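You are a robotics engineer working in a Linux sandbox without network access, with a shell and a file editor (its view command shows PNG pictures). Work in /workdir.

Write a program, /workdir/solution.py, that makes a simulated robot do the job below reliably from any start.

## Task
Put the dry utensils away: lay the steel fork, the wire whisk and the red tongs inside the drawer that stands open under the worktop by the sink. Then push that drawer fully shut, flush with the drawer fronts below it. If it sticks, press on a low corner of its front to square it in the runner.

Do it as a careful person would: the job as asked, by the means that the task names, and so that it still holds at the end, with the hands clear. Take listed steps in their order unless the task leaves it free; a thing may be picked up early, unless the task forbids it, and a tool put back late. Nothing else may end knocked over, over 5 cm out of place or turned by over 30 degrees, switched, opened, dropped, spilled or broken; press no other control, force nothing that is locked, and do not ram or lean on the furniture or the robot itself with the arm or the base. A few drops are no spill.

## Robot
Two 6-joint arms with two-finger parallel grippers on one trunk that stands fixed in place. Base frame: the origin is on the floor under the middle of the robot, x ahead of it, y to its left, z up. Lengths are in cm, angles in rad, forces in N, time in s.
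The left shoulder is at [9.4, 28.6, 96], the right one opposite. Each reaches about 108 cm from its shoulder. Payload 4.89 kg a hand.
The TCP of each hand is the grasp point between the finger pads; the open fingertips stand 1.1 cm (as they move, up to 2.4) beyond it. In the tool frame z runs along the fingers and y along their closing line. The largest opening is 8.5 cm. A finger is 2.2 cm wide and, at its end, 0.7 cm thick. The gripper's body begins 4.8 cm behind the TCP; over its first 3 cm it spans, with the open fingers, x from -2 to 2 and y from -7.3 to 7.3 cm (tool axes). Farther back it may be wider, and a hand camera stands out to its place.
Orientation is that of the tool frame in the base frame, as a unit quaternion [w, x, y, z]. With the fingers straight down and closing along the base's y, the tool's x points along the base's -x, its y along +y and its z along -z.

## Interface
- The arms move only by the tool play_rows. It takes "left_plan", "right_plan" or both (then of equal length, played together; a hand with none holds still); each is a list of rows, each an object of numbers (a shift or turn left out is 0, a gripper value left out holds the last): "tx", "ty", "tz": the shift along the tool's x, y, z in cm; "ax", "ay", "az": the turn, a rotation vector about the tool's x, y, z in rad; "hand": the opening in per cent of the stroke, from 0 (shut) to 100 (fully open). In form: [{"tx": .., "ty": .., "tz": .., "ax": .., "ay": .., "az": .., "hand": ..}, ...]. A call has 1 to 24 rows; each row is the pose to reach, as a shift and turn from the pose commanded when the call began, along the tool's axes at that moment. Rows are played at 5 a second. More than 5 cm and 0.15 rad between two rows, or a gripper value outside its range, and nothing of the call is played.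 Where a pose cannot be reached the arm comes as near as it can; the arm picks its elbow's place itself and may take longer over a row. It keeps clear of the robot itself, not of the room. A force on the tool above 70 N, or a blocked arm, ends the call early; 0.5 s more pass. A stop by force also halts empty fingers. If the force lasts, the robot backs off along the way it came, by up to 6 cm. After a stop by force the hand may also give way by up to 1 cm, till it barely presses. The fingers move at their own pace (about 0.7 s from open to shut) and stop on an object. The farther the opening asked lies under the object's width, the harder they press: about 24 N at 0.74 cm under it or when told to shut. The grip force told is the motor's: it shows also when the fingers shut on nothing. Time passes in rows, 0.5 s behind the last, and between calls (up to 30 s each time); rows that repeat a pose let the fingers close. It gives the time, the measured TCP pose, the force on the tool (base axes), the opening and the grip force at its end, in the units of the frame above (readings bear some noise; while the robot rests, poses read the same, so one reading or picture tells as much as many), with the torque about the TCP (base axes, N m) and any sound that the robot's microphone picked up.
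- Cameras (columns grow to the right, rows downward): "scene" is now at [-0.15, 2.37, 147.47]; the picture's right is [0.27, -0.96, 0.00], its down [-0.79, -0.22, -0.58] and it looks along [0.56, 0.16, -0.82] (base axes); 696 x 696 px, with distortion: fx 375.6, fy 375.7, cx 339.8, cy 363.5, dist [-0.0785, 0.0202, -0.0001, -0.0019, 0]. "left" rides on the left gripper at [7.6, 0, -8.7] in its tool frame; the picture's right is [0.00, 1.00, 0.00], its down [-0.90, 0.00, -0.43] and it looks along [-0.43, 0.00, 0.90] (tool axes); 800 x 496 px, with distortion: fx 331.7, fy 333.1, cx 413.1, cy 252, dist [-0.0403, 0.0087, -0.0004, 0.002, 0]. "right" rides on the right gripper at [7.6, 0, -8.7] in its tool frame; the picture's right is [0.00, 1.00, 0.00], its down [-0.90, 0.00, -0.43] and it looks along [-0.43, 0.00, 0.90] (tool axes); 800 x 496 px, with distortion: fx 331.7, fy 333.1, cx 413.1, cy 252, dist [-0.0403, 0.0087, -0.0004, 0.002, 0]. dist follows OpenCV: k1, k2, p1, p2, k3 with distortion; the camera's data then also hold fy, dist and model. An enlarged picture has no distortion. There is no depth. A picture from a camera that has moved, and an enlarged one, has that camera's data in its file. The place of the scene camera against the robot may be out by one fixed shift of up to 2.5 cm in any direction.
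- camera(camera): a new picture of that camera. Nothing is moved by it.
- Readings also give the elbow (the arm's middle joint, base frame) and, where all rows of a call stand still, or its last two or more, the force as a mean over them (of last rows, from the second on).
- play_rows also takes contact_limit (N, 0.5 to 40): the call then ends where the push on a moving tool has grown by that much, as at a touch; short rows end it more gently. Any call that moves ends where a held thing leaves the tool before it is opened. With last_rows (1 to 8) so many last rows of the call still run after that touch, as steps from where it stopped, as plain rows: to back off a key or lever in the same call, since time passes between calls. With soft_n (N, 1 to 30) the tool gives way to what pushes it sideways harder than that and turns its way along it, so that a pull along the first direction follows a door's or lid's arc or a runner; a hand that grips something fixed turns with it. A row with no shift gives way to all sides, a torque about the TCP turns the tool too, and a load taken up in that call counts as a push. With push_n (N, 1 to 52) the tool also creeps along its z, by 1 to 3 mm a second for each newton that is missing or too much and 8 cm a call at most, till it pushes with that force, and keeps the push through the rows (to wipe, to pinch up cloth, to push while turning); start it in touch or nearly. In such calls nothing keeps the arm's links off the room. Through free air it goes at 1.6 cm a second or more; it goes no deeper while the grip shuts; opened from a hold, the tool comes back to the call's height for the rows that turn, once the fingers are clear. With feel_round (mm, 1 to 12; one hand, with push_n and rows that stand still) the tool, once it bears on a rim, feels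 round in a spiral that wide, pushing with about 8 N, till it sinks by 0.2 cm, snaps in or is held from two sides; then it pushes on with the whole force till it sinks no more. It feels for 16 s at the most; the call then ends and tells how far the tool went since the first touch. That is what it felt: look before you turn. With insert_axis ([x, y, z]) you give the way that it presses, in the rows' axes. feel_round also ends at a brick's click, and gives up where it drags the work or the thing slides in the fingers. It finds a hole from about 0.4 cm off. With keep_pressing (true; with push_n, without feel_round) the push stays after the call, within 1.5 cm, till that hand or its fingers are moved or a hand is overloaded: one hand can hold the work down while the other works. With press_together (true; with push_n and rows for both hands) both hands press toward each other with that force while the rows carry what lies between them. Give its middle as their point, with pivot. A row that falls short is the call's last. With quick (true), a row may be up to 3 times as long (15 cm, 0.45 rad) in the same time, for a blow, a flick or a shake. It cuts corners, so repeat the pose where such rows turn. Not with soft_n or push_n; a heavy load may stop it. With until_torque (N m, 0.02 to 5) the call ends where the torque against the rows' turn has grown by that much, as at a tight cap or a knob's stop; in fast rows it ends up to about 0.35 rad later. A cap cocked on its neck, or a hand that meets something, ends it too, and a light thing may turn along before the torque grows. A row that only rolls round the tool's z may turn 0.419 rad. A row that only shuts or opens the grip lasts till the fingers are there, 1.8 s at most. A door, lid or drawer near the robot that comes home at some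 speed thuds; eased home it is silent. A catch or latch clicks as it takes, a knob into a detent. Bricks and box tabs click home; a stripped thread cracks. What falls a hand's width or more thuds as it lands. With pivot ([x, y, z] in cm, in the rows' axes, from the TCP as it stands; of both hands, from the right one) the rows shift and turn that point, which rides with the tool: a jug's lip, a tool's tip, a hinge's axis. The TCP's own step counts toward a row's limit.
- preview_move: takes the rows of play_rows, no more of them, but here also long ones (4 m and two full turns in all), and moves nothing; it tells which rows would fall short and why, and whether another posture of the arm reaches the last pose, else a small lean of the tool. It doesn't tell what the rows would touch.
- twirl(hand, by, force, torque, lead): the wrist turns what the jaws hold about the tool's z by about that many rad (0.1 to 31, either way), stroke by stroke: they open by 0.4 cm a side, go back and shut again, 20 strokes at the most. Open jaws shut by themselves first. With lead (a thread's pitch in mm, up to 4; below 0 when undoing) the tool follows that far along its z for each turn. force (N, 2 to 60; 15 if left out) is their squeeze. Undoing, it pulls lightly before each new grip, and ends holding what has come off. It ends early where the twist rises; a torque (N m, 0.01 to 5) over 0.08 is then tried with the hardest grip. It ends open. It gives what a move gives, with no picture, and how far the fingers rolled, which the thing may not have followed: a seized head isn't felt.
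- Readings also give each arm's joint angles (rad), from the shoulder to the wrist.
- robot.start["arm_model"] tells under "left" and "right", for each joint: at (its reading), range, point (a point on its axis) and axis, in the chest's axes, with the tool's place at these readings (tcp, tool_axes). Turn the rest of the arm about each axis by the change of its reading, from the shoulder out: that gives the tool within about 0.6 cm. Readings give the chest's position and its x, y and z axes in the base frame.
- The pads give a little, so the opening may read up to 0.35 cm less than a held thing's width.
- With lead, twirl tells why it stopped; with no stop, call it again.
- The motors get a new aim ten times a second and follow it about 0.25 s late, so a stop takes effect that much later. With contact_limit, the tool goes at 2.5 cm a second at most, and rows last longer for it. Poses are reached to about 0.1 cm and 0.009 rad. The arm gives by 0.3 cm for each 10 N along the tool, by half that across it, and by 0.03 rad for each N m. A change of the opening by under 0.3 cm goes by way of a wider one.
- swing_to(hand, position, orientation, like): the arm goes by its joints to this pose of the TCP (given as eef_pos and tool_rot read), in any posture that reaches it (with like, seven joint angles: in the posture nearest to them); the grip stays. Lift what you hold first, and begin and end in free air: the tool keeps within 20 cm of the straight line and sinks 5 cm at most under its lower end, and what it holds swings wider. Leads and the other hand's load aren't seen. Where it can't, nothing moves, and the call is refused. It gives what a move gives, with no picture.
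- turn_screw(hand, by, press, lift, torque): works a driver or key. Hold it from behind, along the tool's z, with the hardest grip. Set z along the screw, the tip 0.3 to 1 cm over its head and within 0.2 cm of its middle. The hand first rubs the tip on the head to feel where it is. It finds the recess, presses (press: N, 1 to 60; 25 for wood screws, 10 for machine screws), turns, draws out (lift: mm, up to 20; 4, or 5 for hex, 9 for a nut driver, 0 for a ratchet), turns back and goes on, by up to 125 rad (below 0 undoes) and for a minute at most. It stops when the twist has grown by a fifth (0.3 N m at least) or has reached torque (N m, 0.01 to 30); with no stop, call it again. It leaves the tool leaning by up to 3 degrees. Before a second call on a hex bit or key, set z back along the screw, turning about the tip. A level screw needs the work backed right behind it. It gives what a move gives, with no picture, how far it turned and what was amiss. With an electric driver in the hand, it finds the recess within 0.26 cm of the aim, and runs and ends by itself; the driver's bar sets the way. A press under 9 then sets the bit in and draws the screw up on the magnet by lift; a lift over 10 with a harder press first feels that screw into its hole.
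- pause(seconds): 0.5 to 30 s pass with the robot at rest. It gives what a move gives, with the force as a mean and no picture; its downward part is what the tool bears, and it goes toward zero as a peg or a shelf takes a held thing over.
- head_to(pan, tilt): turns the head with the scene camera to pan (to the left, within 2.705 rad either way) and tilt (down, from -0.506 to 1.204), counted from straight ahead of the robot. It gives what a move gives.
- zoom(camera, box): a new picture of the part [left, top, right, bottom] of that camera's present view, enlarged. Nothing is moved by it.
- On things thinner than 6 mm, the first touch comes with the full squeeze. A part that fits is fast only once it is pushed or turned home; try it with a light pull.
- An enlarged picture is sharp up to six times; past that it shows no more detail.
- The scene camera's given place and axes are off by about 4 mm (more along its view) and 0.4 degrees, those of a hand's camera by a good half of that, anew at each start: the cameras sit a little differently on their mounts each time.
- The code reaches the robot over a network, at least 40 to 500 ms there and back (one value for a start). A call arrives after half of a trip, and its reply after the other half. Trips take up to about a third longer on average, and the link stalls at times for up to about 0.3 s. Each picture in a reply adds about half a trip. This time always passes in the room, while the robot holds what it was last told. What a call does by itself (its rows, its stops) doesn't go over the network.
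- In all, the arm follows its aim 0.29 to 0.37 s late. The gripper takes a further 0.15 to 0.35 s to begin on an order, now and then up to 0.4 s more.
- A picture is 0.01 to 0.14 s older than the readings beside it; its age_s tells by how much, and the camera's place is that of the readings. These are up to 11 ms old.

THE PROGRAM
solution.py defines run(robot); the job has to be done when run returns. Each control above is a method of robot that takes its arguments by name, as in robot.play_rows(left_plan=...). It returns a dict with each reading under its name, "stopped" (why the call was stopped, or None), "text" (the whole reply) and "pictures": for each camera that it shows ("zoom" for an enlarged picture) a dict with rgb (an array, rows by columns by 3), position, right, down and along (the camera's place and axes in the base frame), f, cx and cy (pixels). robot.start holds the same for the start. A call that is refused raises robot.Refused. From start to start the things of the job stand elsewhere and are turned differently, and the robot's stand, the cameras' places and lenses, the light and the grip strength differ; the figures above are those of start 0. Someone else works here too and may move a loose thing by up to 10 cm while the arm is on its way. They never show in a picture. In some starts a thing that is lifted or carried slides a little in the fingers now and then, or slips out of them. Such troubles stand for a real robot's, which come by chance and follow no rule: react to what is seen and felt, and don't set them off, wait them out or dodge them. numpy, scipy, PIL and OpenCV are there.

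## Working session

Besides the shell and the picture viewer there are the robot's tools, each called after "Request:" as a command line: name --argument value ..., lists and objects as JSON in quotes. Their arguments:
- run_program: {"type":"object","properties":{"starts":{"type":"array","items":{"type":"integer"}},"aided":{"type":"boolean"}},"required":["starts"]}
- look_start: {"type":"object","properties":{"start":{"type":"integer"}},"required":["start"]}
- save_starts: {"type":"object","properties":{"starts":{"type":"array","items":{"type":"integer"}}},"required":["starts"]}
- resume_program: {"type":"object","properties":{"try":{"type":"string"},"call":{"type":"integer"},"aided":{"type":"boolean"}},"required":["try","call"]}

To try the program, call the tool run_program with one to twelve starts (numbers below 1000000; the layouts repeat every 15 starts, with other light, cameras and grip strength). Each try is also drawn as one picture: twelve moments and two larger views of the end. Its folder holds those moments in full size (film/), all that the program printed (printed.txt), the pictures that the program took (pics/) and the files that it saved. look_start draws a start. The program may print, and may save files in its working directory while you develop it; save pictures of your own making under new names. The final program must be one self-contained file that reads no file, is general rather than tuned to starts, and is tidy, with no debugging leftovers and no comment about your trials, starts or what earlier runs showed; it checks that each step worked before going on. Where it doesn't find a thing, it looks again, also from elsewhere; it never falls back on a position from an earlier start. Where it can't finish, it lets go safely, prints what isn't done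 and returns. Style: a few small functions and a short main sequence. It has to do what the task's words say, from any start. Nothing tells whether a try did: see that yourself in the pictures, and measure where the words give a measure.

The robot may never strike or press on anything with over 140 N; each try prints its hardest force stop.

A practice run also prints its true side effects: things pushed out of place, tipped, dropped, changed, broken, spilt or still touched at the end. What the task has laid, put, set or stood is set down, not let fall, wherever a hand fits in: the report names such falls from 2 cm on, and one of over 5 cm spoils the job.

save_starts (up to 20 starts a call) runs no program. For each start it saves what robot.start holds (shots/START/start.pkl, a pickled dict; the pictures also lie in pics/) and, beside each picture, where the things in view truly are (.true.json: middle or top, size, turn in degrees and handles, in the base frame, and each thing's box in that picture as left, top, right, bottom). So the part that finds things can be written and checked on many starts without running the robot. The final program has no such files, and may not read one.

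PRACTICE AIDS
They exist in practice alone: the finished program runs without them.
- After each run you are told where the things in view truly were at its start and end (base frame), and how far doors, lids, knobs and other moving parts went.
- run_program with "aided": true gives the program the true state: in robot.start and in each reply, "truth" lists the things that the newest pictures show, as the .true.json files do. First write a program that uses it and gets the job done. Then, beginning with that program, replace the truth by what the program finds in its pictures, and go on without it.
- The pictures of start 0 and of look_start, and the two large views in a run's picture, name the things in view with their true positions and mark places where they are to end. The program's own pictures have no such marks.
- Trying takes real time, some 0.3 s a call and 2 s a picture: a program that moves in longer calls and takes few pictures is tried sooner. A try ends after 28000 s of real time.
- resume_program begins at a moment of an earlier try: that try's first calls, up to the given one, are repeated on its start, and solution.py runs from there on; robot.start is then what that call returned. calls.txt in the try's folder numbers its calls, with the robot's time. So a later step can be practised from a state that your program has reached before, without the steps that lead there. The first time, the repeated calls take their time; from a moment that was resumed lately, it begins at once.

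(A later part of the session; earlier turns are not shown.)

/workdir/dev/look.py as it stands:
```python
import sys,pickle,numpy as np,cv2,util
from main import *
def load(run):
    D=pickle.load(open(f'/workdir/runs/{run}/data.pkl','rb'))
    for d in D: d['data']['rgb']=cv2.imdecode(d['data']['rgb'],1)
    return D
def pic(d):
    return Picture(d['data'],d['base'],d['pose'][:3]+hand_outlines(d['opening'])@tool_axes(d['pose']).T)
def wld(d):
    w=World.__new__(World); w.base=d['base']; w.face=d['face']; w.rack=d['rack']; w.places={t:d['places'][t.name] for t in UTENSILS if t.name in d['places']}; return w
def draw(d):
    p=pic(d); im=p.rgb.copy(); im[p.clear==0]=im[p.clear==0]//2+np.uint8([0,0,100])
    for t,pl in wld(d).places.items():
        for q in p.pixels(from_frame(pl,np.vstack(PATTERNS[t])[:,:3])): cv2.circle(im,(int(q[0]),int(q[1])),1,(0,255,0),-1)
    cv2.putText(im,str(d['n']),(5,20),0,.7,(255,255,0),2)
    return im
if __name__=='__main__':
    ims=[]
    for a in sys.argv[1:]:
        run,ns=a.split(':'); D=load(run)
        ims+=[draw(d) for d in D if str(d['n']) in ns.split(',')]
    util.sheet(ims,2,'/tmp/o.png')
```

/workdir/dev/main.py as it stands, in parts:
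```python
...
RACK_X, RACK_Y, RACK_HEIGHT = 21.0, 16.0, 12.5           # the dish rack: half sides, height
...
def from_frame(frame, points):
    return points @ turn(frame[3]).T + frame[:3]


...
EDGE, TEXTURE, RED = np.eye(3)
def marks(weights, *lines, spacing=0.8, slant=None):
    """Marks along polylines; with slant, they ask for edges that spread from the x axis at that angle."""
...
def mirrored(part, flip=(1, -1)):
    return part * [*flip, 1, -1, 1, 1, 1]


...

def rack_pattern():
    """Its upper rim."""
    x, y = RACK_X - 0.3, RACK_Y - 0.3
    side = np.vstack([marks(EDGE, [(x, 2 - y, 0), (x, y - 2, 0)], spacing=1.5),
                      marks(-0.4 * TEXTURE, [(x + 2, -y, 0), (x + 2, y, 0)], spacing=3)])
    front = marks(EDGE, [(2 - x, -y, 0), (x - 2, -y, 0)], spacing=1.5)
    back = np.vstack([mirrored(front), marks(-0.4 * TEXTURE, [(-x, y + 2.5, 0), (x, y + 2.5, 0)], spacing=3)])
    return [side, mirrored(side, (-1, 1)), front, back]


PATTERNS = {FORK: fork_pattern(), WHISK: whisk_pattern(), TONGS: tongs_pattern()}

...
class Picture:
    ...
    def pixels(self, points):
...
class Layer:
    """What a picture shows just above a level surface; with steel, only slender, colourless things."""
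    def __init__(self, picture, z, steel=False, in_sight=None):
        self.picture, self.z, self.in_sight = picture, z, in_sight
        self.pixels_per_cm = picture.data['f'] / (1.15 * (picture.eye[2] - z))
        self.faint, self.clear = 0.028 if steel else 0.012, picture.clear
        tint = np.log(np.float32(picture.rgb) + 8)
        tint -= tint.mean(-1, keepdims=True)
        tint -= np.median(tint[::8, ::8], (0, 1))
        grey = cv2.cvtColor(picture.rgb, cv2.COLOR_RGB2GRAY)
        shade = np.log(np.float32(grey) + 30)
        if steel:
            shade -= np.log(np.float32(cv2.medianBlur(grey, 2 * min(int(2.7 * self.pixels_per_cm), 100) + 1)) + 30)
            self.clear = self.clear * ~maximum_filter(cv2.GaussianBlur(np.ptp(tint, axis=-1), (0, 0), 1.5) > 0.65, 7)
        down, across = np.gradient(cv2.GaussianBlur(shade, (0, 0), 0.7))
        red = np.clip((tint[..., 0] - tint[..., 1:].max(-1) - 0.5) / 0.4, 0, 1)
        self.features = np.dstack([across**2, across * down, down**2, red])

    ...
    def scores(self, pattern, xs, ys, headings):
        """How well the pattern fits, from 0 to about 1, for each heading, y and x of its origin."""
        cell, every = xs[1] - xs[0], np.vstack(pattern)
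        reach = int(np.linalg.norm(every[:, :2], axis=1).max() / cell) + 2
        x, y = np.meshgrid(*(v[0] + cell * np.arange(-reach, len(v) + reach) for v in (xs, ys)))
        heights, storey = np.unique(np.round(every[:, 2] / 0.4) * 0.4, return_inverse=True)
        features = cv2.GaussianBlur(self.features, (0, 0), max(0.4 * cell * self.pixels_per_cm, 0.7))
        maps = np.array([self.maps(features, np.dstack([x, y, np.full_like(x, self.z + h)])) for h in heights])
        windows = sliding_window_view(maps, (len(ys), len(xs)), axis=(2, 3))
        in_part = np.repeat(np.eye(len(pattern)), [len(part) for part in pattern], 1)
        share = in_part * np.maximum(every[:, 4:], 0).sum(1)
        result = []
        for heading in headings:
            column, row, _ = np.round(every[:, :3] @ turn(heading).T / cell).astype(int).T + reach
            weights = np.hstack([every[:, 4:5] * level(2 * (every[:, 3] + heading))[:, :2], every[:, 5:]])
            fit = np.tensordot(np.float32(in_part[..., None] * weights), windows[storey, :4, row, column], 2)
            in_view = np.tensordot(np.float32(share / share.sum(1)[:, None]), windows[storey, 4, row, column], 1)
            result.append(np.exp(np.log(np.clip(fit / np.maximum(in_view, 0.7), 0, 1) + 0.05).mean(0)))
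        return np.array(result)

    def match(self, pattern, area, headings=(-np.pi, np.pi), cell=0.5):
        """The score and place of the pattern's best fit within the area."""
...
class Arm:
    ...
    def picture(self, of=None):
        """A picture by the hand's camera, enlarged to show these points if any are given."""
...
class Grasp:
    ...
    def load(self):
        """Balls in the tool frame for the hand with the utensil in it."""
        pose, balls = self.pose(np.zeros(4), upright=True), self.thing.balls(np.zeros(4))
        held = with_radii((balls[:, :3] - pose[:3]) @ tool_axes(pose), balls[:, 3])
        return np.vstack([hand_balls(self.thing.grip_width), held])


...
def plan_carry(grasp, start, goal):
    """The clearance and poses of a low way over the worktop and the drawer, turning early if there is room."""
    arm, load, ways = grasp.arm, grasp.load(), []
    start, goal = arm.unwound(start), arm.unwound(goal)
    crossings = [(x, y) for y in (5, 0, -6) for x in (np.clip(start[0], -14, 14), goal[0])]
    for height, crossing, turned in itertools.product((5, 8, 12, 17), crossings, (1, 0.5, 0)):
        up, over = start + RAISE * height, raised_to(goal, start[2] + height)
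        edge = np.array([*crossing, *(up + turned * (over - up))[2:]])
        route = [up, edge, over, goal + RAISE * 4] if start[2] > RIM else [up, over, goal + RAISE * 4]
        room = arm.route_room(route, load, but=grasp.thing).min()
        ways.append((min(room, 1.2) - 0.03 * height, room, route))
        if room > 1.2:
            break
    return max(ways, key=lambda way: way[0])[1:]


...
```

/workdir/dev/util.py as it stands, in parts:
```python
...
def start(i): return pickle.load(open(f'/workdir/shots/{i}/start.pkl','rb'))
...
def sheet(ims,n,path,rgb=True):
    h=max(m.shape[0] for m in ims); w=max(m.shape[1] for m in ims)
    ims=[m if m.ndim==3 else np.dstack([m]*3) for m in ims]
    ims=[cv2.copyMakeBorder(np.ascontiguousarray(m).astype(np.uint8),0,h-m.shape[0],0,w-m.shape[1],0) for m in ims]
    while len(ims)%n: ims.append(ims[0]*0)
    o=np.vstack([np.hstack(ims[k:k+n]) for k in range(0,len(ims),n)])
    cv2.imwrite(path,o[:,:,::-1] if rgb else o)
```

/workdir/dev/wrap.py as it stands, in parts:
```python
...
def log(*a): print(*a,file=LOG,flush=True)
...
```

```bash
cd /workdir/dev; python - <<'E'
s=open('main.py').read()
s=s.replace("for x in (np.clip(start[0], -14, 14), goal[0])]","for x in (*np.clip(start[0], (-14, -22), 14), goal[0])]")
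open('main.py','w').write(s)
E
cat > digest.py <<'E'
import sys,glob,re
for f in sorted(glob.glob('/workdir/runs/'+sys.argv[1]+'/log.txt')):
    L=open(f).read().split('\n'); out=[]
    for l in L:
        m=re.match(r'\s+match (\w+) ([\d.]+) .*?(?:err (\S+) (\S+) (\S+)deg)? [\d.]+s',l)
        if m:
            n,s=m[1],float(m[2]); ok=m[3] and abs(float(m[3]))<2.5 and abs(float(m[4]))<1.2 and abs(float(m[5]))<12
            if n=='other': out.append('%.2f'%s)
            elif ok: out.append(n[0]+'%.2f'%s if s<.72 else n[0])
            elif s>.5: out.append('!%s%.2f'%(n[0],s)+('' if m[3] else '?'))
        elif 'TROUBLE' in l or 'SHORT' in l: out.append('\n   ['+l[:110]+']')
        elif '< plan_grasp' in l: out.append('<'+re.sub(r'\s+',' ',l.split('plan_grasp ')[1]).replace('pitch ','p').replace('roll ','r').replace('flip ','f').split(' goal')[0]+'>')
        elif '< push' in l or l.startswith('end'): out.append(l.split('< ')[-1])
        elif 'heard' in l and 'click' not in l: out.append('('+l.split()[0]+' '+re.search(r"heard: ([^']*)",l)[1]+')')
        elif 'stop:' in l and 'TOUCH' not in l and 'None' not in l: out.append('{'+l[:80]+'}')
    print(f.split('/')[3],' '.join(out))
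E
cat ../solution.py
```

```text
import sys; sys.path.insert(0,'/workdir/dev')
from wrap import run
```

Request:
run_program --starts '[31,32,36,37,43,44]' --aided true

```text
start 31: the program ran to its end; ended at 208 s after 92 calls; force stops 0; side effects: none; picture: runs/014_start31/film.png
truly, at the start (base frame, cm): fork middle [72.1, 32.1, 92.1], turned 130.0 degrees; top sink drawer inside top [80.4, -2.8, 76.8], turned -45.0 degrees; whisk middle [88.6, 0.8, 93.7], turned 138.0 degrees; tongs middle [59.0, 25.9, 92.5], turned 123.0 degrees; top sink drawer middle [75.7, -7.5, 78.7], slid to 30.0 (shut 0.0, open 47.5)
truly, at the end (base frame, cm): fork middle [82.8, 18.7, 77.8], turned 90.0 degrees; whisk middle [100.0, 5.7, 79.3], turned 135.0 degrees; tongs middle [97.2, 2.1, 78.2], turned -45.0 degrees; top sink drawer middle [96.9, 13.8, 78.7], slid to -0.0 (shut 0.0, open 47.5); second sink drawer middle [96.9, 13.8, 64.1], slid to 0.0 (shut 0.0, open 47.5)
truly, parts that move: top sink drawer slides from 0 (shut) to 475 (open) mm: 300 at the start, 0 to 300 on the way, -0 at the end; second sink drawer slides from 0 (shut) to 475 (open) mm: 0 at the start, 0 to 0 on the way, 0 at the end; third sink drawer slides from 0 (shut) to 475 (open) mm: 0 at the start, 0 to 0 on the way, 0 at the end
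The drawer is shut.

start 32: the program ran to its end; ended at 168 s after 65 calls; force stops 0; side effects: none; picture: runs/014_start32/film.png
truly, at the start (base frame, cm): fork middle [77.4, 28.1, 92.1], turned -42.0 degrees; top sink drawer inside top [80.4, -2.8, 76.8], turned -45.0 degrees; whisk middle [94.5, -9.0, 93.7], turned -67.0 degrees; tongs middle [67.0, 28.6, 92.5], turned 129.0 degrees; top sink drawer middle [75.7, -7.5, 78.7], slid to 30.0 (shut 0.0, open 47.5); tap lever middle [71.1, 82.5, 98.2], turned to 0.0 degrees (shut 0.0, open 40.0); sponge middle [79.2, 48.1, 92.6]
truly, at the end (base frame, cm): fork middle [60.9, -2.4, 77.8], turned 0.0 degrees; top sink drawer inside top [80.4, -2.8, 76.8], turned -45.0 degrees; whisk middle [101.5, -8.9, 93.7], turned -54.0 degrees; tongs middle [72.6, -18.2, 78.2], turned 135.0 degrees; top sink drawer middle [75.7, -7.5, 78.7], slid to 30.0 (shut 0.0, open 47.5); dish rack middle [111.0, 16.3, 97.3], turned -45.0 degrees
truly, parts that move: top sink drawer slides from 0 (shut) to 475 (open) mm: 300 at the start, 300 to 300 on the way, 300 at the end; tap lever turns from 0 (shut) to 40 (open) degrees: 0 at the start, 0 to 0 on the way, 0 at the end; tap spout turns from 0 (shut) to 60 (open) degrees: 0 at the start, 0 to 0 on the way, 0 at the end; second sink drawer slides from 0 (shut) to 475 (open) mm: 0 at the start, 0 to 0 on the way, 0 at the end
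Leaving it, because no hand can take the whisk from where it lies to the drawer.
Leaving it, because no hand can take the whisk from where it lies to the drawer.
Not done: the whisk is not in the drawer.
Not done: the drawer is not shut.

start 36: the program ran to its end; ended at 241 s after 97 calls; force stops 0; side effects: none; picture: runs/014_start36/film.png
truly, at the start (base frame, cm): fork middle [88.8, 2.2, 92.1], turned 98.0 degrees; top sink drawer inside top [69.9, -23.9, 76.8], turned -90.0 degrees; whisk middle [73.5, -31.6, 93.7], turned -75.0 degrees; tongs middle [74.8, 11.7, 92.7], turned -114.0 degrees; top sink drawer middle [63.2, -23.9, 78.7], slid to 30.0 (shut 0.0, open 47.5)
truly, at the end (base frame, cm): fork middle [86.9, -9.2, 77.8], turned -45.0 degrees; whisk middle [89.4, -31.6, 79.4], turned -90.0 degrees; tongs middle [82.7, -28.8, 78.2], turned 91.0 degrees; top sink drawer middle [93.2, -23.9, 78.7], slid to -0.0 (shut 0.0, open 47.5); second sink drawer middle [93.2, -23.9, 64.1], slid to -0.0 (shut 0.0, open 47.5)
truly, parts that move: top sink drawer slides from 0 (shut) to 475 (open) mm: 300 at the start, 0 to 300 on the way, -0 at the end; second sink drawer slides from 0 (shut) to 475 (open) mm: 0 at the start, 0 to 0 on the way, -0 at the end
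The drawer is shut.

start 37: the program ran to its end; ended at 220 s after 108 calls; force stops 0; side effects: none; picture: runs/014_start37/film.png
truly, at the start (base frame, cm): fork middle [67.2, -6.4, 92.1], turned 8.0 degrees; top sink drawer inside top [49.9, -23.9, 76.8], turned -90.0 degrees; whisk middle [55.5, -32.1, 93.7], turned -102.0 degrees; tongs middle [58.5, 12.2, 92.7], turned -93.0 degrees; top sink drawer middle [43.3, -23.9, 78.7], slid to 30.0 (shut 0.0, open 47.5)
truly, at the end (base frame, cm): fork middle [66.5, -9.9, 77.8], turned 45.0 degrees; whisk middle [68.9, -31.6, 79.4], turned -90.0 degrees; tongs middle [62.1, -33.9, 78.2], turned 90.0 degrees; top sink drawer middle [73.3, -23.9, 78.7], slid to -0.0 (shut 0.0, open 47.5)
truly, parts that move: top sink drawer slides from 0 (shut) to 475 (open) mm: 300 at the start, -0 to 300 on the way, -0 at the end; second sink drawer slides from 0 (shut) to 475 (open) mm: 0 at the start, 0 to 0 on the way, -0 at the end; right sink cupboard door turns from 0 (shut) to 94 (open) degrees: 0 at the start, 0 to 0 on the way, 0 at the end
Looking again, because the fork slipped out.
Leaving out a view, because the right hand was held up: stopped in row 2 (right hand): the held thing left the tool; the commanded pose is now the measured one.
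Trying another push, because there is no clear way for the right hand.
The drawer is shut.

start 43: the program ran to its end; ended at 239 s after 110 calls; force stops 0; side effects: none; picture: runs/014_start43/film.png
truly, at the start (base frame, cm): fork middle [85.0, 3.1, 92.1], turned 98.0 degrees; top sink drawer inside top [59.9, -23.9, 76.8], turned -90.0 degrees; whisk middle [72.2, -33.1, 93.7], turned 88.0 degrees; tongs middle [71.4, -0.5, 92.5], turned 101.0 degrees; top sink drawer middle [53.3, -23.9, 78.7], slid to 30.0 (shut 0.0, open 47.5)
truly, at the end (base frame, cm): fork middle [77.0, -10.2, 77.8], turned 45.0 degrees; whisk middle [79.6, -30.9, 79.4], turned 88.0 degrees; tongs middle [75.6, -32.9, 78.2], turned -90.0 degrees; top sink drawer middle [83.3, -23.9, 78.7], slid to -0.0 (shut 0.0, open 47.5); second sink drawer middle [83.3, -23.9, 64.1], slid to -0.0 (shut 0.0, open 47.5)
truly, parts that move: top sink drawer slides from 0 (shut) to 475 (open) mm: 300 at the start, 0 to 300 on the way, -0 at the end; second sink drawer slides from 0 (shut) to 475 (open) mm: 0 at the start, 0 to 0 on the way, -0 at the end
Looking again, because a finger met something beside the whisk.
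The drawer is shut.

start 44: the program ran to its end; ended at 224 s after 102 calls; force stops 0; side effects: none; picture: runs/014_start44/film.png
truly, at the start (base frame, cm): fork middle [82.8, 22.1, 92.1], turned -52.0 degrees; top sink drawer inside top [87.5, -9.9, 76.8], turned -45.0 degrees; whisk middle [100.5, -10.7, 93.7], turned -48.0 degrees; tongs middle [73.8, 10.5, 92.5], turned -49.0 degrees; top sink drawer middle [82.8, -14.6, 78.7], slid to 30.0 (shut 0.0, open 47.5)
truly, at the end (base frame, cm): fork middle [89.6, 11.7, 77.8], turned -89.0 degrees; tongs middle [103.0, -8.1, 78.2], turned 135.0 degrees; top sink drawer middle [104.0, 6.6, 78.7], slid to -0.0 (shut 0.0, open 47.5); second sink drawer middle [104.0, 6.6, 64.1], slid to 0.0 (shut 0.0, open 47.5)
truly, parts that move: top sink drawer slides from 0 (shut) to 475 (open) mm: 300 at the start, -0 to 300 on the way, -0 at the end; second sink drawer slides from 0 (shut) to 475 (open) mm: 0 at the start, 0 to 0 on the way, 0 at the end; third sink drawer slides from 0 (shut) to 475 (open) mm: 0 at the start, 0 to 0 on the way, 0 at the end
The drawer is shut.
```

```bash
cd /workdir/dev; python digest.py '014*'; grep -n "whisk" ../runs/014_start32/log.txt | cut -c1-150 | head; sed -n '/plan_grasp fork/,/plan_grasp whisk/p' ../runs/014_start37/log.txt | cut -c1-170 | head -40;  sed -n '/> push/,$p' ../runs/014_start37/log.txt | cut -c1-170
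```

```text
014_start31 0.73 0.89 0.86 w t f <left at -1.3 f0 p0 r0> f f f f <right at -4.0 f3 p0 r-25> w w w w <left at -1.0 f0 p-12 r0> t t t t {84 t=193   stop:  ['heard: click'] [array([-12.9,   0.2,  81.7,   0.8,   0. ,   } {90 t=206   stop: row 13 (left hand): the arm was blocked (forearm on something o} push -0.30 end 92 208.3
014_start32 0.79 0.89 0.84 w t f <left at -1.3 f0 p0 r0> f f f f <right at -4.0 f3 p0 r25> w w 
   [40 < plan_grasp TROUBLE no hand can take the whisk from where it lies to the drawer] <left at -1.0 f3 p12 r0> t t t t w 
   [65 < plan_grasp TROUBLE no hand can take the whisk from where it lies to the drawer] end 65 167.5
014_start36 0.82 0.91 0.57 0.54 0.56 w !f0.59 t f f <left at -1.3 f0 p25 r0> f f f f <right at -4.0 f0 p0 r0> w w w w <left at -1.0 f3 p0 r0> t t t t {89 t=224   stop:  ['heard: click'] [array([-13.1,   0.2,  81.8,   0.8,   0. ,   } push 0.01 end 97 240.4
014_start37 0.85 0.98 0.93 w f0.54 t f <right at -1.3 f0 p0 r0> f f f 
   [25 < lay TROUBLE the fork slipped out] {26 t=40   stop: row 2 (right hand): the held thing left the tool [] [array([-16.} f <right at -1.3 f0 p0 r0> f f f f <right at -4.0 f3 p0 r0> w w w w <left at 1.0 f0 p12 r0> t t t t 
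   [95 < push TROUBLE there is no clear way for the right hand] push -0.01 end 108 220.0
014_start43 0.72 0.97 0.38 0.38 0.39 w !f0.63 t f f <left at -1.3 f0 p25 r0> f f f f <right at -4.0 f0 p12 r0> w w 
   [51 < take TROUBLE a finger met something beside the whisk] w <right at -4.0 f3 p12 r0> w w w w <right at -1.0 f3 p0 r0> t t t t {102 t=225   stop:  ['heard: click'] [array([-13. ,   0.2,  81.7,   0.8,   0. ,  } push -0.01 end 110 238.9
014_start44 0.78 0.90 0.60 0.60 0.60 w0.68 !f0.60 t !f0.54 w0.49 f <left at -1.3 f0 p0 r0> f f f f <right at -4.0 f0 p-12 r25> w0.59 w0.61 w0.70 w <right at 1.0 f0 p0 r8> t t t t {95 t=213   stop:  ['heard: click'] [array([-13. ,   1.7,  81.7,   0.8,  -0. ,   } {100 t=222   stop: row 13 (left hand): the arm was blocked (forearm on something } push -0.75 end 102 224.2
16:    match whisk 0.78 [14.1  6.7 91. ] -17 true [14.   6.8 93.7] err 0.1 -0.1 5deg 0.7s
38:33 > plan_grasp whisk
41:    match whisk 0.83 [13.4  7.  91. ] -22 true [14.   6.8 93.7] err -0.7 -0.0 0deg 0.3s
43:    match whisk 0.91 [18.3 11.8 91. ] -4 true [18.9 11.9 93.7] err -0.6 -0.2 4deg 0.3s
44:40 > plan_grasp whisk
45:40 < plan_grasp TROUBLE no hand can take the whisk from where it lies to the drawer
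64:    match whisk 0.79 [18.6 11.7 91. ] -6 true [18.9 11.9 93.7] err -0.3 -0.2 3deg 0.8s
66:65 > plan_grasp whisk
67:65 < plan_grasp TROUBLE no hand can take the whisk from where it lies to the drawer
13 > plan_grasp fork
13 < plan_grasp right at -1.3 flip 0 pitch 0 roll 0 goal [-14.  -12.   76.8 135. ]
16 t=27 camera right eye [-15.8   9.3 115.1]
    match fork 0.89 [-17.2  18.6  91. ] 98 true [-17.3  18.8  92.1] err -0.1 -0.0 0deg 0.3s
19 t=31 camera right eye [-15.9  10.1 107.3]
    match fork 0.93 [-17.2  18.9  91. ] 99 true [-17.3  18.8  92.1] err 0.1 -0.1 1deg 0.3s
19 > take
21 t=35   stop: row 10 (right hand): TOUCH [] [array([-17.3,  17.6,  93.3,  -0. ,  -0. ,   1.7])]
23 t=36 camera right eye [-15.9  10.2 102.2]
    match fork 0.88 [-17.3  19.   91. ] 98 true [-17.3  18.8  92.1] err 0.2 -0.0 1deg 0.2s
24 < take [8.55, 0.85]
24 > lay
25 < lay TROUBLE the fork slipped out
25 > clear_hands
25 < clear_hands 
25 > survey
26 t=40   stop: row 2 (right hand): the held thing left the tool [] [array([-16.7,  17.6, 101.8,  -0. ,  -0. ,   1.7])]
29 t=45 zoom left eye [-34.1  -1.2 146.7]
    match fork 0.94 [-17.   14.8  91. ] 110 true [-17.2  15.5  92.1] err -0.7 0.0 -0deg 0.4s
29 < survey 
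29 > plan_grasp fork
29 < plan_grasp right at -1.3 flip 0 pitch 0 roll 0 goal [-14.  -12.   76.8 135. ]
33 t=56 camera right eye [-14.1   6.5 115. ]
    match fork 0.83 [-17.3  15.7  91. ] 110 true [-17.2  15.5  92.1] err 0.2 -0.0 0deg 0.3s
36 t=59 camera right eye [-14.4   7.2 107.3]
    match fork 0.92 [-17.3  15.8  91. ] 111 true [-17.2  15.5  92.1] err 0.3 -0.0 1deg 0.2s
36 > take
38 t=64   stop: row 10 (right hand): TOUCH [] [array([-16.8,  14.7,  93.3,   0. ,  -0. ,   1.9])]
40 t=64 camera right eye [-14.2   7.5 102.1]
    match fork 0.97 [-17.3  15.7  91. ] 109 true [-17.2  15.5  92.1] err 0.2 0.0 -0deg 0.1s
41 < take [8.55, 0.85]
41 > lay
46 t=81   stop: row 10 (right hand): TOUCH [] [array([-13.1, -12.9,  79.3,   0. ,  -0. ,   2.4])]
50 < lay 
51 t=87 camera right eye [ -7.8 -18.2 107.1]
    match fork 0.85 [-13.9 -11.6  76.8] 136 true [-13.8 -12.3  77.8] err 0.5 -0.4 1deg 0.2s
51 > plan_grasp whisk
94 > push
94 > plan_push
94 < plan_push right [-18.  -29.6  82.3   0.1   0.    1.6]
95 < push TROUBLE there is no clear way for the right hand
95 > push
95 > plan_push
95 < plan_push left [-27.  -29.6  79.8   0.1   0.    1.6]
101 t=209   stop: row 14 (left hand): TOUCH ['heard: click'] [array([-26.9,   1.7,  79.2,   0.8,   0. ,   1.6])]
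101 > touch
103 t=213   stop: row 10 (left hand): TOUCH [] [array([-27. ,   1.7,  79.2,   0.8,   0. ,   1.6])]
104 < touch 4.15
104 > touch
106 t=218   stop: row 10 (left hand): TOUCH [] [array([-26.8,   1.7,  72.4,   0.8,   0. ,   1.6])]
107 < touch 4.15
108 < push -0.01
end 108 220.0
```

```bash
cd /workdir/dev; export OMP_NUM_THREADS=1 OPENBLAS_NUM_THREADS=1; cat > t11.py <<'E'
import look,util,glob,os
from main import *
ims=[]
for r in ('014_start36','014_start43','014_start44','014_start32','014_start37','012_start33'):
    d=look.load(r)[1]; p=look.pic(d); im=look.draw(d)
    for q in p.pixels(from_frame(np.array([8.1,36.4,103.2,0]),np.vstack(rack_pattern())[:,:3])): cv2.circle(im,(int(q[0]),int(q[1])),2,(255,0,0),-1)
    print(r,p.eye.round()); ims.append(im)
util.sheet(ims,2,'/tmp/o.png')
E
python t11.py; grep -h "match other" ../runs/014_start{36,43,44}/log.txt | cut -c1-80
```

```text
014_start36 [-16.  -9. 123.]
014_start43 [  7.  -6. 118.]
014_start44 [ -6.  -8. 120.]
014_start32 [ -2.  -6. 128.]
014_start37 [ -8.   2. 149.]
012_start33 [  9.  -6. 118.]
    match other 0.82 [ 43.6 -24.2  84.4] -90  0.4s
    match other 0.91 [ -0.6 -27.7  84.4] 0  0.5s
    match other 0.57 [  8.1  36.4 103.2] 1  0.1s
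    match other 0.54 [  8.1  36.7 103.2] 1  0.1s
    match other 0.56 [  8.1  36.5 103.2] 1  0.1s
    match other 0.72 [ 33.4 -25.3  84.4] -90  0.3s
    match other 0.97 [ -1.4 -28.1  84.4] 0  0.5s
    match other 0.38 [  8.2  36.6 103.2] 0  0.1s
    match other 0.38 [  8.3  36.5 103.2] 0  0.1s
    match other 0.39 [  8.3  36.6 103.2] 0  0.1s
    match other 0.78 [ 70.6 -30.   84.4] -44  0.3s
    match other 0.90 [ -2.2 -27.9  84.4] -1  0.5s
    match other 0.60 [  8.2  36.8 103.2] 1  0.1s
    match other 0.60 [  8.1  36.6 103.2] 1  0.1s
    match other 0.60 [  8.1  36.7 103.2] 1  0.1s
```

View /tmp/o.png

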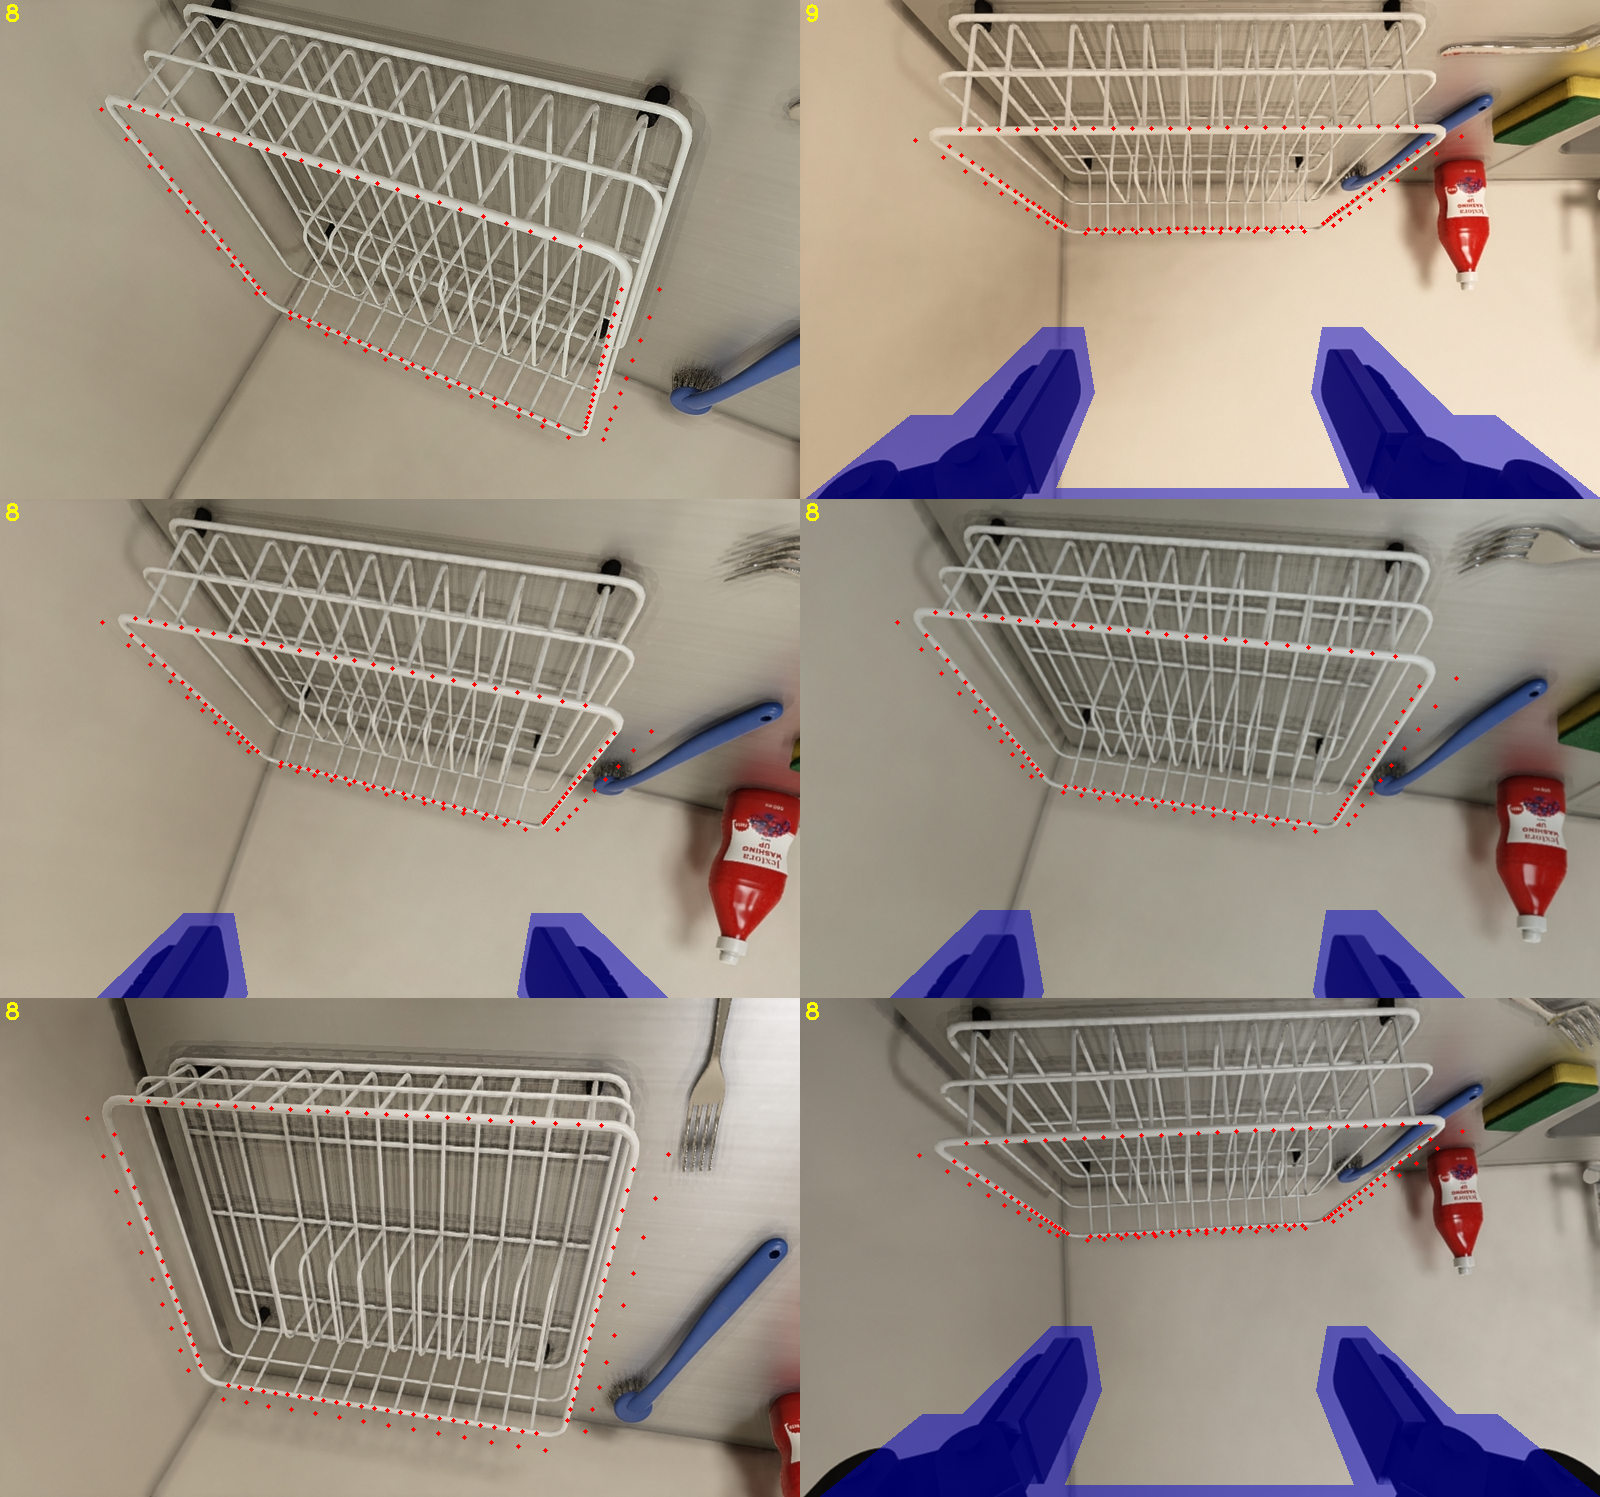

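```bash
cd /workdir/dev; export OMP_NUM_THREADS=1 OPENBLAS_NUM_THREADS=1; python - <<'E'
s=open('main.py').read()
s=s.replace("        self.pixels_per_cm = picture.data['f'] / (1.15 * (picture.eye[2] - z))\n","")
s=s.replace("""            shade -= np.log(np.float32(cv2.medianBlur(grey, 2 * min(int(2.7 * self.pixels_per_cm), 100) + 1)) + 30)
""","""            size = 2 * min(int(2.35 * picture.data['f'] / (picture.eye[2] - z)), 100) + 1
            shade -= np.log(np.float32(cv2.medianBlur(grey, size)) + 30)
""")
s=s.replace("""        features = cv2.GaussianBlur(self.features, (0, 0), max(0.4 * cell * self.pixels_per_cm, 0.7))
""","""        distance = np.linalg.norm(self.picture.eye - [xs.mean(), ys.mean(), self.z])
        features = cv2.GaussianBlur(self.features, (0, 0), max(0.37 * cell * self.picture.data['f'] / distance, 0.7))
""")
open('main.py','w').write(s)
E
cat > t12.py <<'E'
import look,util,glob,os
from main import *
np.set_printoptions(suppress=True,linewidth=200,precision=2)
runs=[f.split('/')[3] for f in sorted(glob.glob('/workdir/runs/01[124]*/data.pkl'))]
P=[look.pic(look.load(r)[1]) for r in runs]
x,y=20.7,15.7
def side(): return marks(EDGE,[(x,2-y,0),(x,y-2,0)],spacing=1.5)
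def front(dx=0,dy=0,dz=0): return marks(EDGE,[(2-x+dx,-y+dy,dz),(x-2-dx,-y+dy,dz)],spacing=1.5)
# where are the lower rims?
for dz in (-4,-4.5,-5,-5.5,-6,-9,-9.5,-10,-10.5,-11):
    print(dz,np.array([np.mean([Layer(p,103.2+dz).scores([front(2,dy)],np.array([8.1,8.3]),np.array([36.4,36.6]),[0])[0,0,0] for p in P[::2]]) for dy in np.arange(0,3.1,.5)]))
pats={'old':rack_pattern(),'plain':[side(),mirrored(side(),(-1,1)),front(),mirrored(front())]}
for n,pat in pats.items():
  for cell in (.8,.5):
    g,b=[],[]
    for p in P:
        L=Layer(p,103.2); s,q=L.match(pat,(-15,20,25,48),(-.4,.4),cell); g.append(s if np.hypot(q[0]-8.1,q[1]-36.4)<1.2 else -s)
        xs,ys,hs=np.arange(-15,20,cell),np.arange(25,48,cell),np.arange(-.4,.4,.03); S=L.scores(pat,xs,ys,hs); H,Y,X=np.meshgrid(hs,ys,xs,indexing='ij')
        b.append(S[(np.hypot(X-8.1,Y-36.4)>3)|(abs(H)>.15)].max())
    print(n,cell,np.array(g),'\n   ',np.array(b))
E
python t12.py
```

```text
-4 [0.11 0.1  0.3  0.25 0.17 0.05 0.19]
-4.5 [0.46 0.05 0.16 0.41 0.33 0.05 0.05]
-5 [0.82 0.38 0.08 0.37 0.42 0.21 0.05]
-5.5 [0.59 0.66 0.25 0.15 0.44 0.42 0.05]
-6 [0.07 0.65 0.37 0.22 0.65 0.55 0.11]
-9 [0.67 0.19 0.05 0.36 0.07 0.05 0.48]
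-9.5 [1.   0.63 0.05 0.24 0.27 0.05 0.05]
-10 [0.96 0.97 0.38 0.09 0.36 0.05 0.05]
-10.5 [0.82 0.94 0.46 0.3  0.38 0.22 0.05]
-11 [0.56 0.86 0.94 0.41 0.41 0.42 0.05]
old 0.8 [0.92 0.92 0.94 0.89 0.92 0.9  0.91 0.78 0.92 0.72 0.85] 
    [0.38 0.4  0.35 0.33 0.39 0.47 0.47 0.35 0.39 0.3  0.33]
old 0.5 [0.94 0.94 0.94 0.89 0.93 0.9  0.91 0.83 0.93 0.71 0.86] 
    [0.39 0.42 0.38 0.35 0.43 0.61 0.57 0.46 0.43 0.36 0.42]
plain 0.8 [1.   0.98 1.01 0.97 0.98 0.96 0.97 0.9  0.97 0.89 0.92] 
    [0.58 0.58 0.57 0.47 0.56 0.61 0.63 0.58 0.57 0.41 0.44]
plain 0.5 [1.02 1.   1.02 0.97 1.01 0.97 0.99 0.95 1.01 0.89 0.93] 
    [0.59 0.6  0.57 0.52 0.62 0.75 0.74 0.61 0.61 0.43 0.54]
```

```bash
cd /workdir/dev; export OMP_NUM_THREADS=1 OPENBLAS_NUM_THREADS=1; python - <<'E'
s=open('main.py').read()
def swap(a,b,new):
    global s
    i=s.index(a); j=s.index(b,i); s=s[:i]+new+s[j:]
swap("def rack_pattern():","PATTERNS = ",'''def rack_pattern():
    """Its upper rim."""
    x, y = RACK_X - 0.3, RACK_Y - 0.3
    side, front = (marks(EDGE, line, spacing=1.5) for line in ([(x, 2 - y, 0), (x, y - 2, 0)],
                                                               [(2 - x, -y, 0), (x - 2, -y, 0)]))
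    return [side, mirrored(side, (-1, 1)), front, mirrored(front)]


''')
open('main.py','w').write(s)
E
grep -B1 "match whisk" ../runs/014_start44/log.txt | cut -c1-120; grep -B3 -A3 "TROUBLE" ../runs/014_start43/log.txt | cut -c1-150
```

```text
    match tongs 0.26 [-13.3   3.3  91. ] 145 true [-24.4   4.7  92.5] err 11.1 -0.6 149deg 0.3s
    match whisk 0.68 [ 9.3  9.5 91. ] 4 true [ 9.6 10.1 93.7] err -0.3 -0.7 7deg 0.5s
--
    match tongs 1.04 [-24.5   4.5  91. ] -4 true [-24.4   4.7  92.5] err -0.1 -0.2 -0deg 0.3s
    match whisk 0.45 [-11.4  29.8  91. ] 85 true [ 9.6 10.1 93.7] err -22.0 18.6 88deg 0.7s
--
19 t=29 zoom left eye [-27.1  -1.2 135.2]
    match whisk 0.49 [ 7.7  9.4 91. ] -2 true [ 9.6 10.1 93.7] err -1.9 -0.8 1deg 0.5s
--
22 t=37 zoom right eye [  0.1 -18.1 120. ]
    match whisk 0.25 [-23.   -8.5  76.8] 73 true [ 9.6 10.1 93.7] err -31.6 -20.2 76deg 0.6s
--
46 t=92 camera right eye [ -6.3  -1.3 111.8]
    match whisk 0.59 [ 9.6  9.8 91. ] 0 true [ 9.6 10.1 93.7] err -0.0 -0.4 3deg 0.2s
49 t=97 camera right eye [ -4.9   3.6 104.7]
    match whisk 0.61 [ 8.9  9.4 91. ] 1 true [ 9.6 10.1 93.7] err -0.6 -0.8 4deg 0.2s
--
55 t=105 camera right eye [ -4.4   4.8 100.2]
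    match whisk 0.70 [ 8.7  9.  91. ] 0 true [ 9.5  9.8 93.7] err -0.9 -0.7 1deg 0.1s
--
67 t=130 camera right eye [ -5.2 -10.1 105.4]
    match whisk 0.73 [ 8.8 -9.9 76.8] 0 true [ 8.8 -9.3 79.2] err 0.1 -0.6 3deg 0.2s
    match whisk 0.88 [ 9.1 13.5 91. ] 179 true [ 9.2 13.3 93.7] err 0.1 -0.2 1deg 0.2s
49 > take
51 t=100   stop: row 3 (right hand): TOUCH [] [array([12. , 13.5, 97. , -0. , -0.2,  3.1])]
51 < take TROUBLE a finger met something beside the whisk
51 > clear_hands
52 < clear_hands 
52 > survey
```

```bash
cd /workdir/dev; export OMP_NUM_THREADS=1 OPENBLAS_NUM_THREADS=1; python -c "
import look
print([d['n'] for d in look.load('014_start44')],[d['n'] for d in look.load('014_start43')])"; python look.py 014_start44:12,13,46,49,55 014_start43:49
```

```text
[6, 8, 10, 12, 14, 16, 19, 22, 25, 28, 32, 43, 46, 49, 55, 67, 69, 72, 76, 88] [6, 9, 11, 13, 16, 18, 20, 22, 25, 28, 32, 43, 46, 49, 55, 57, 60, 64, 75, 77, 80, 84, 96]
```

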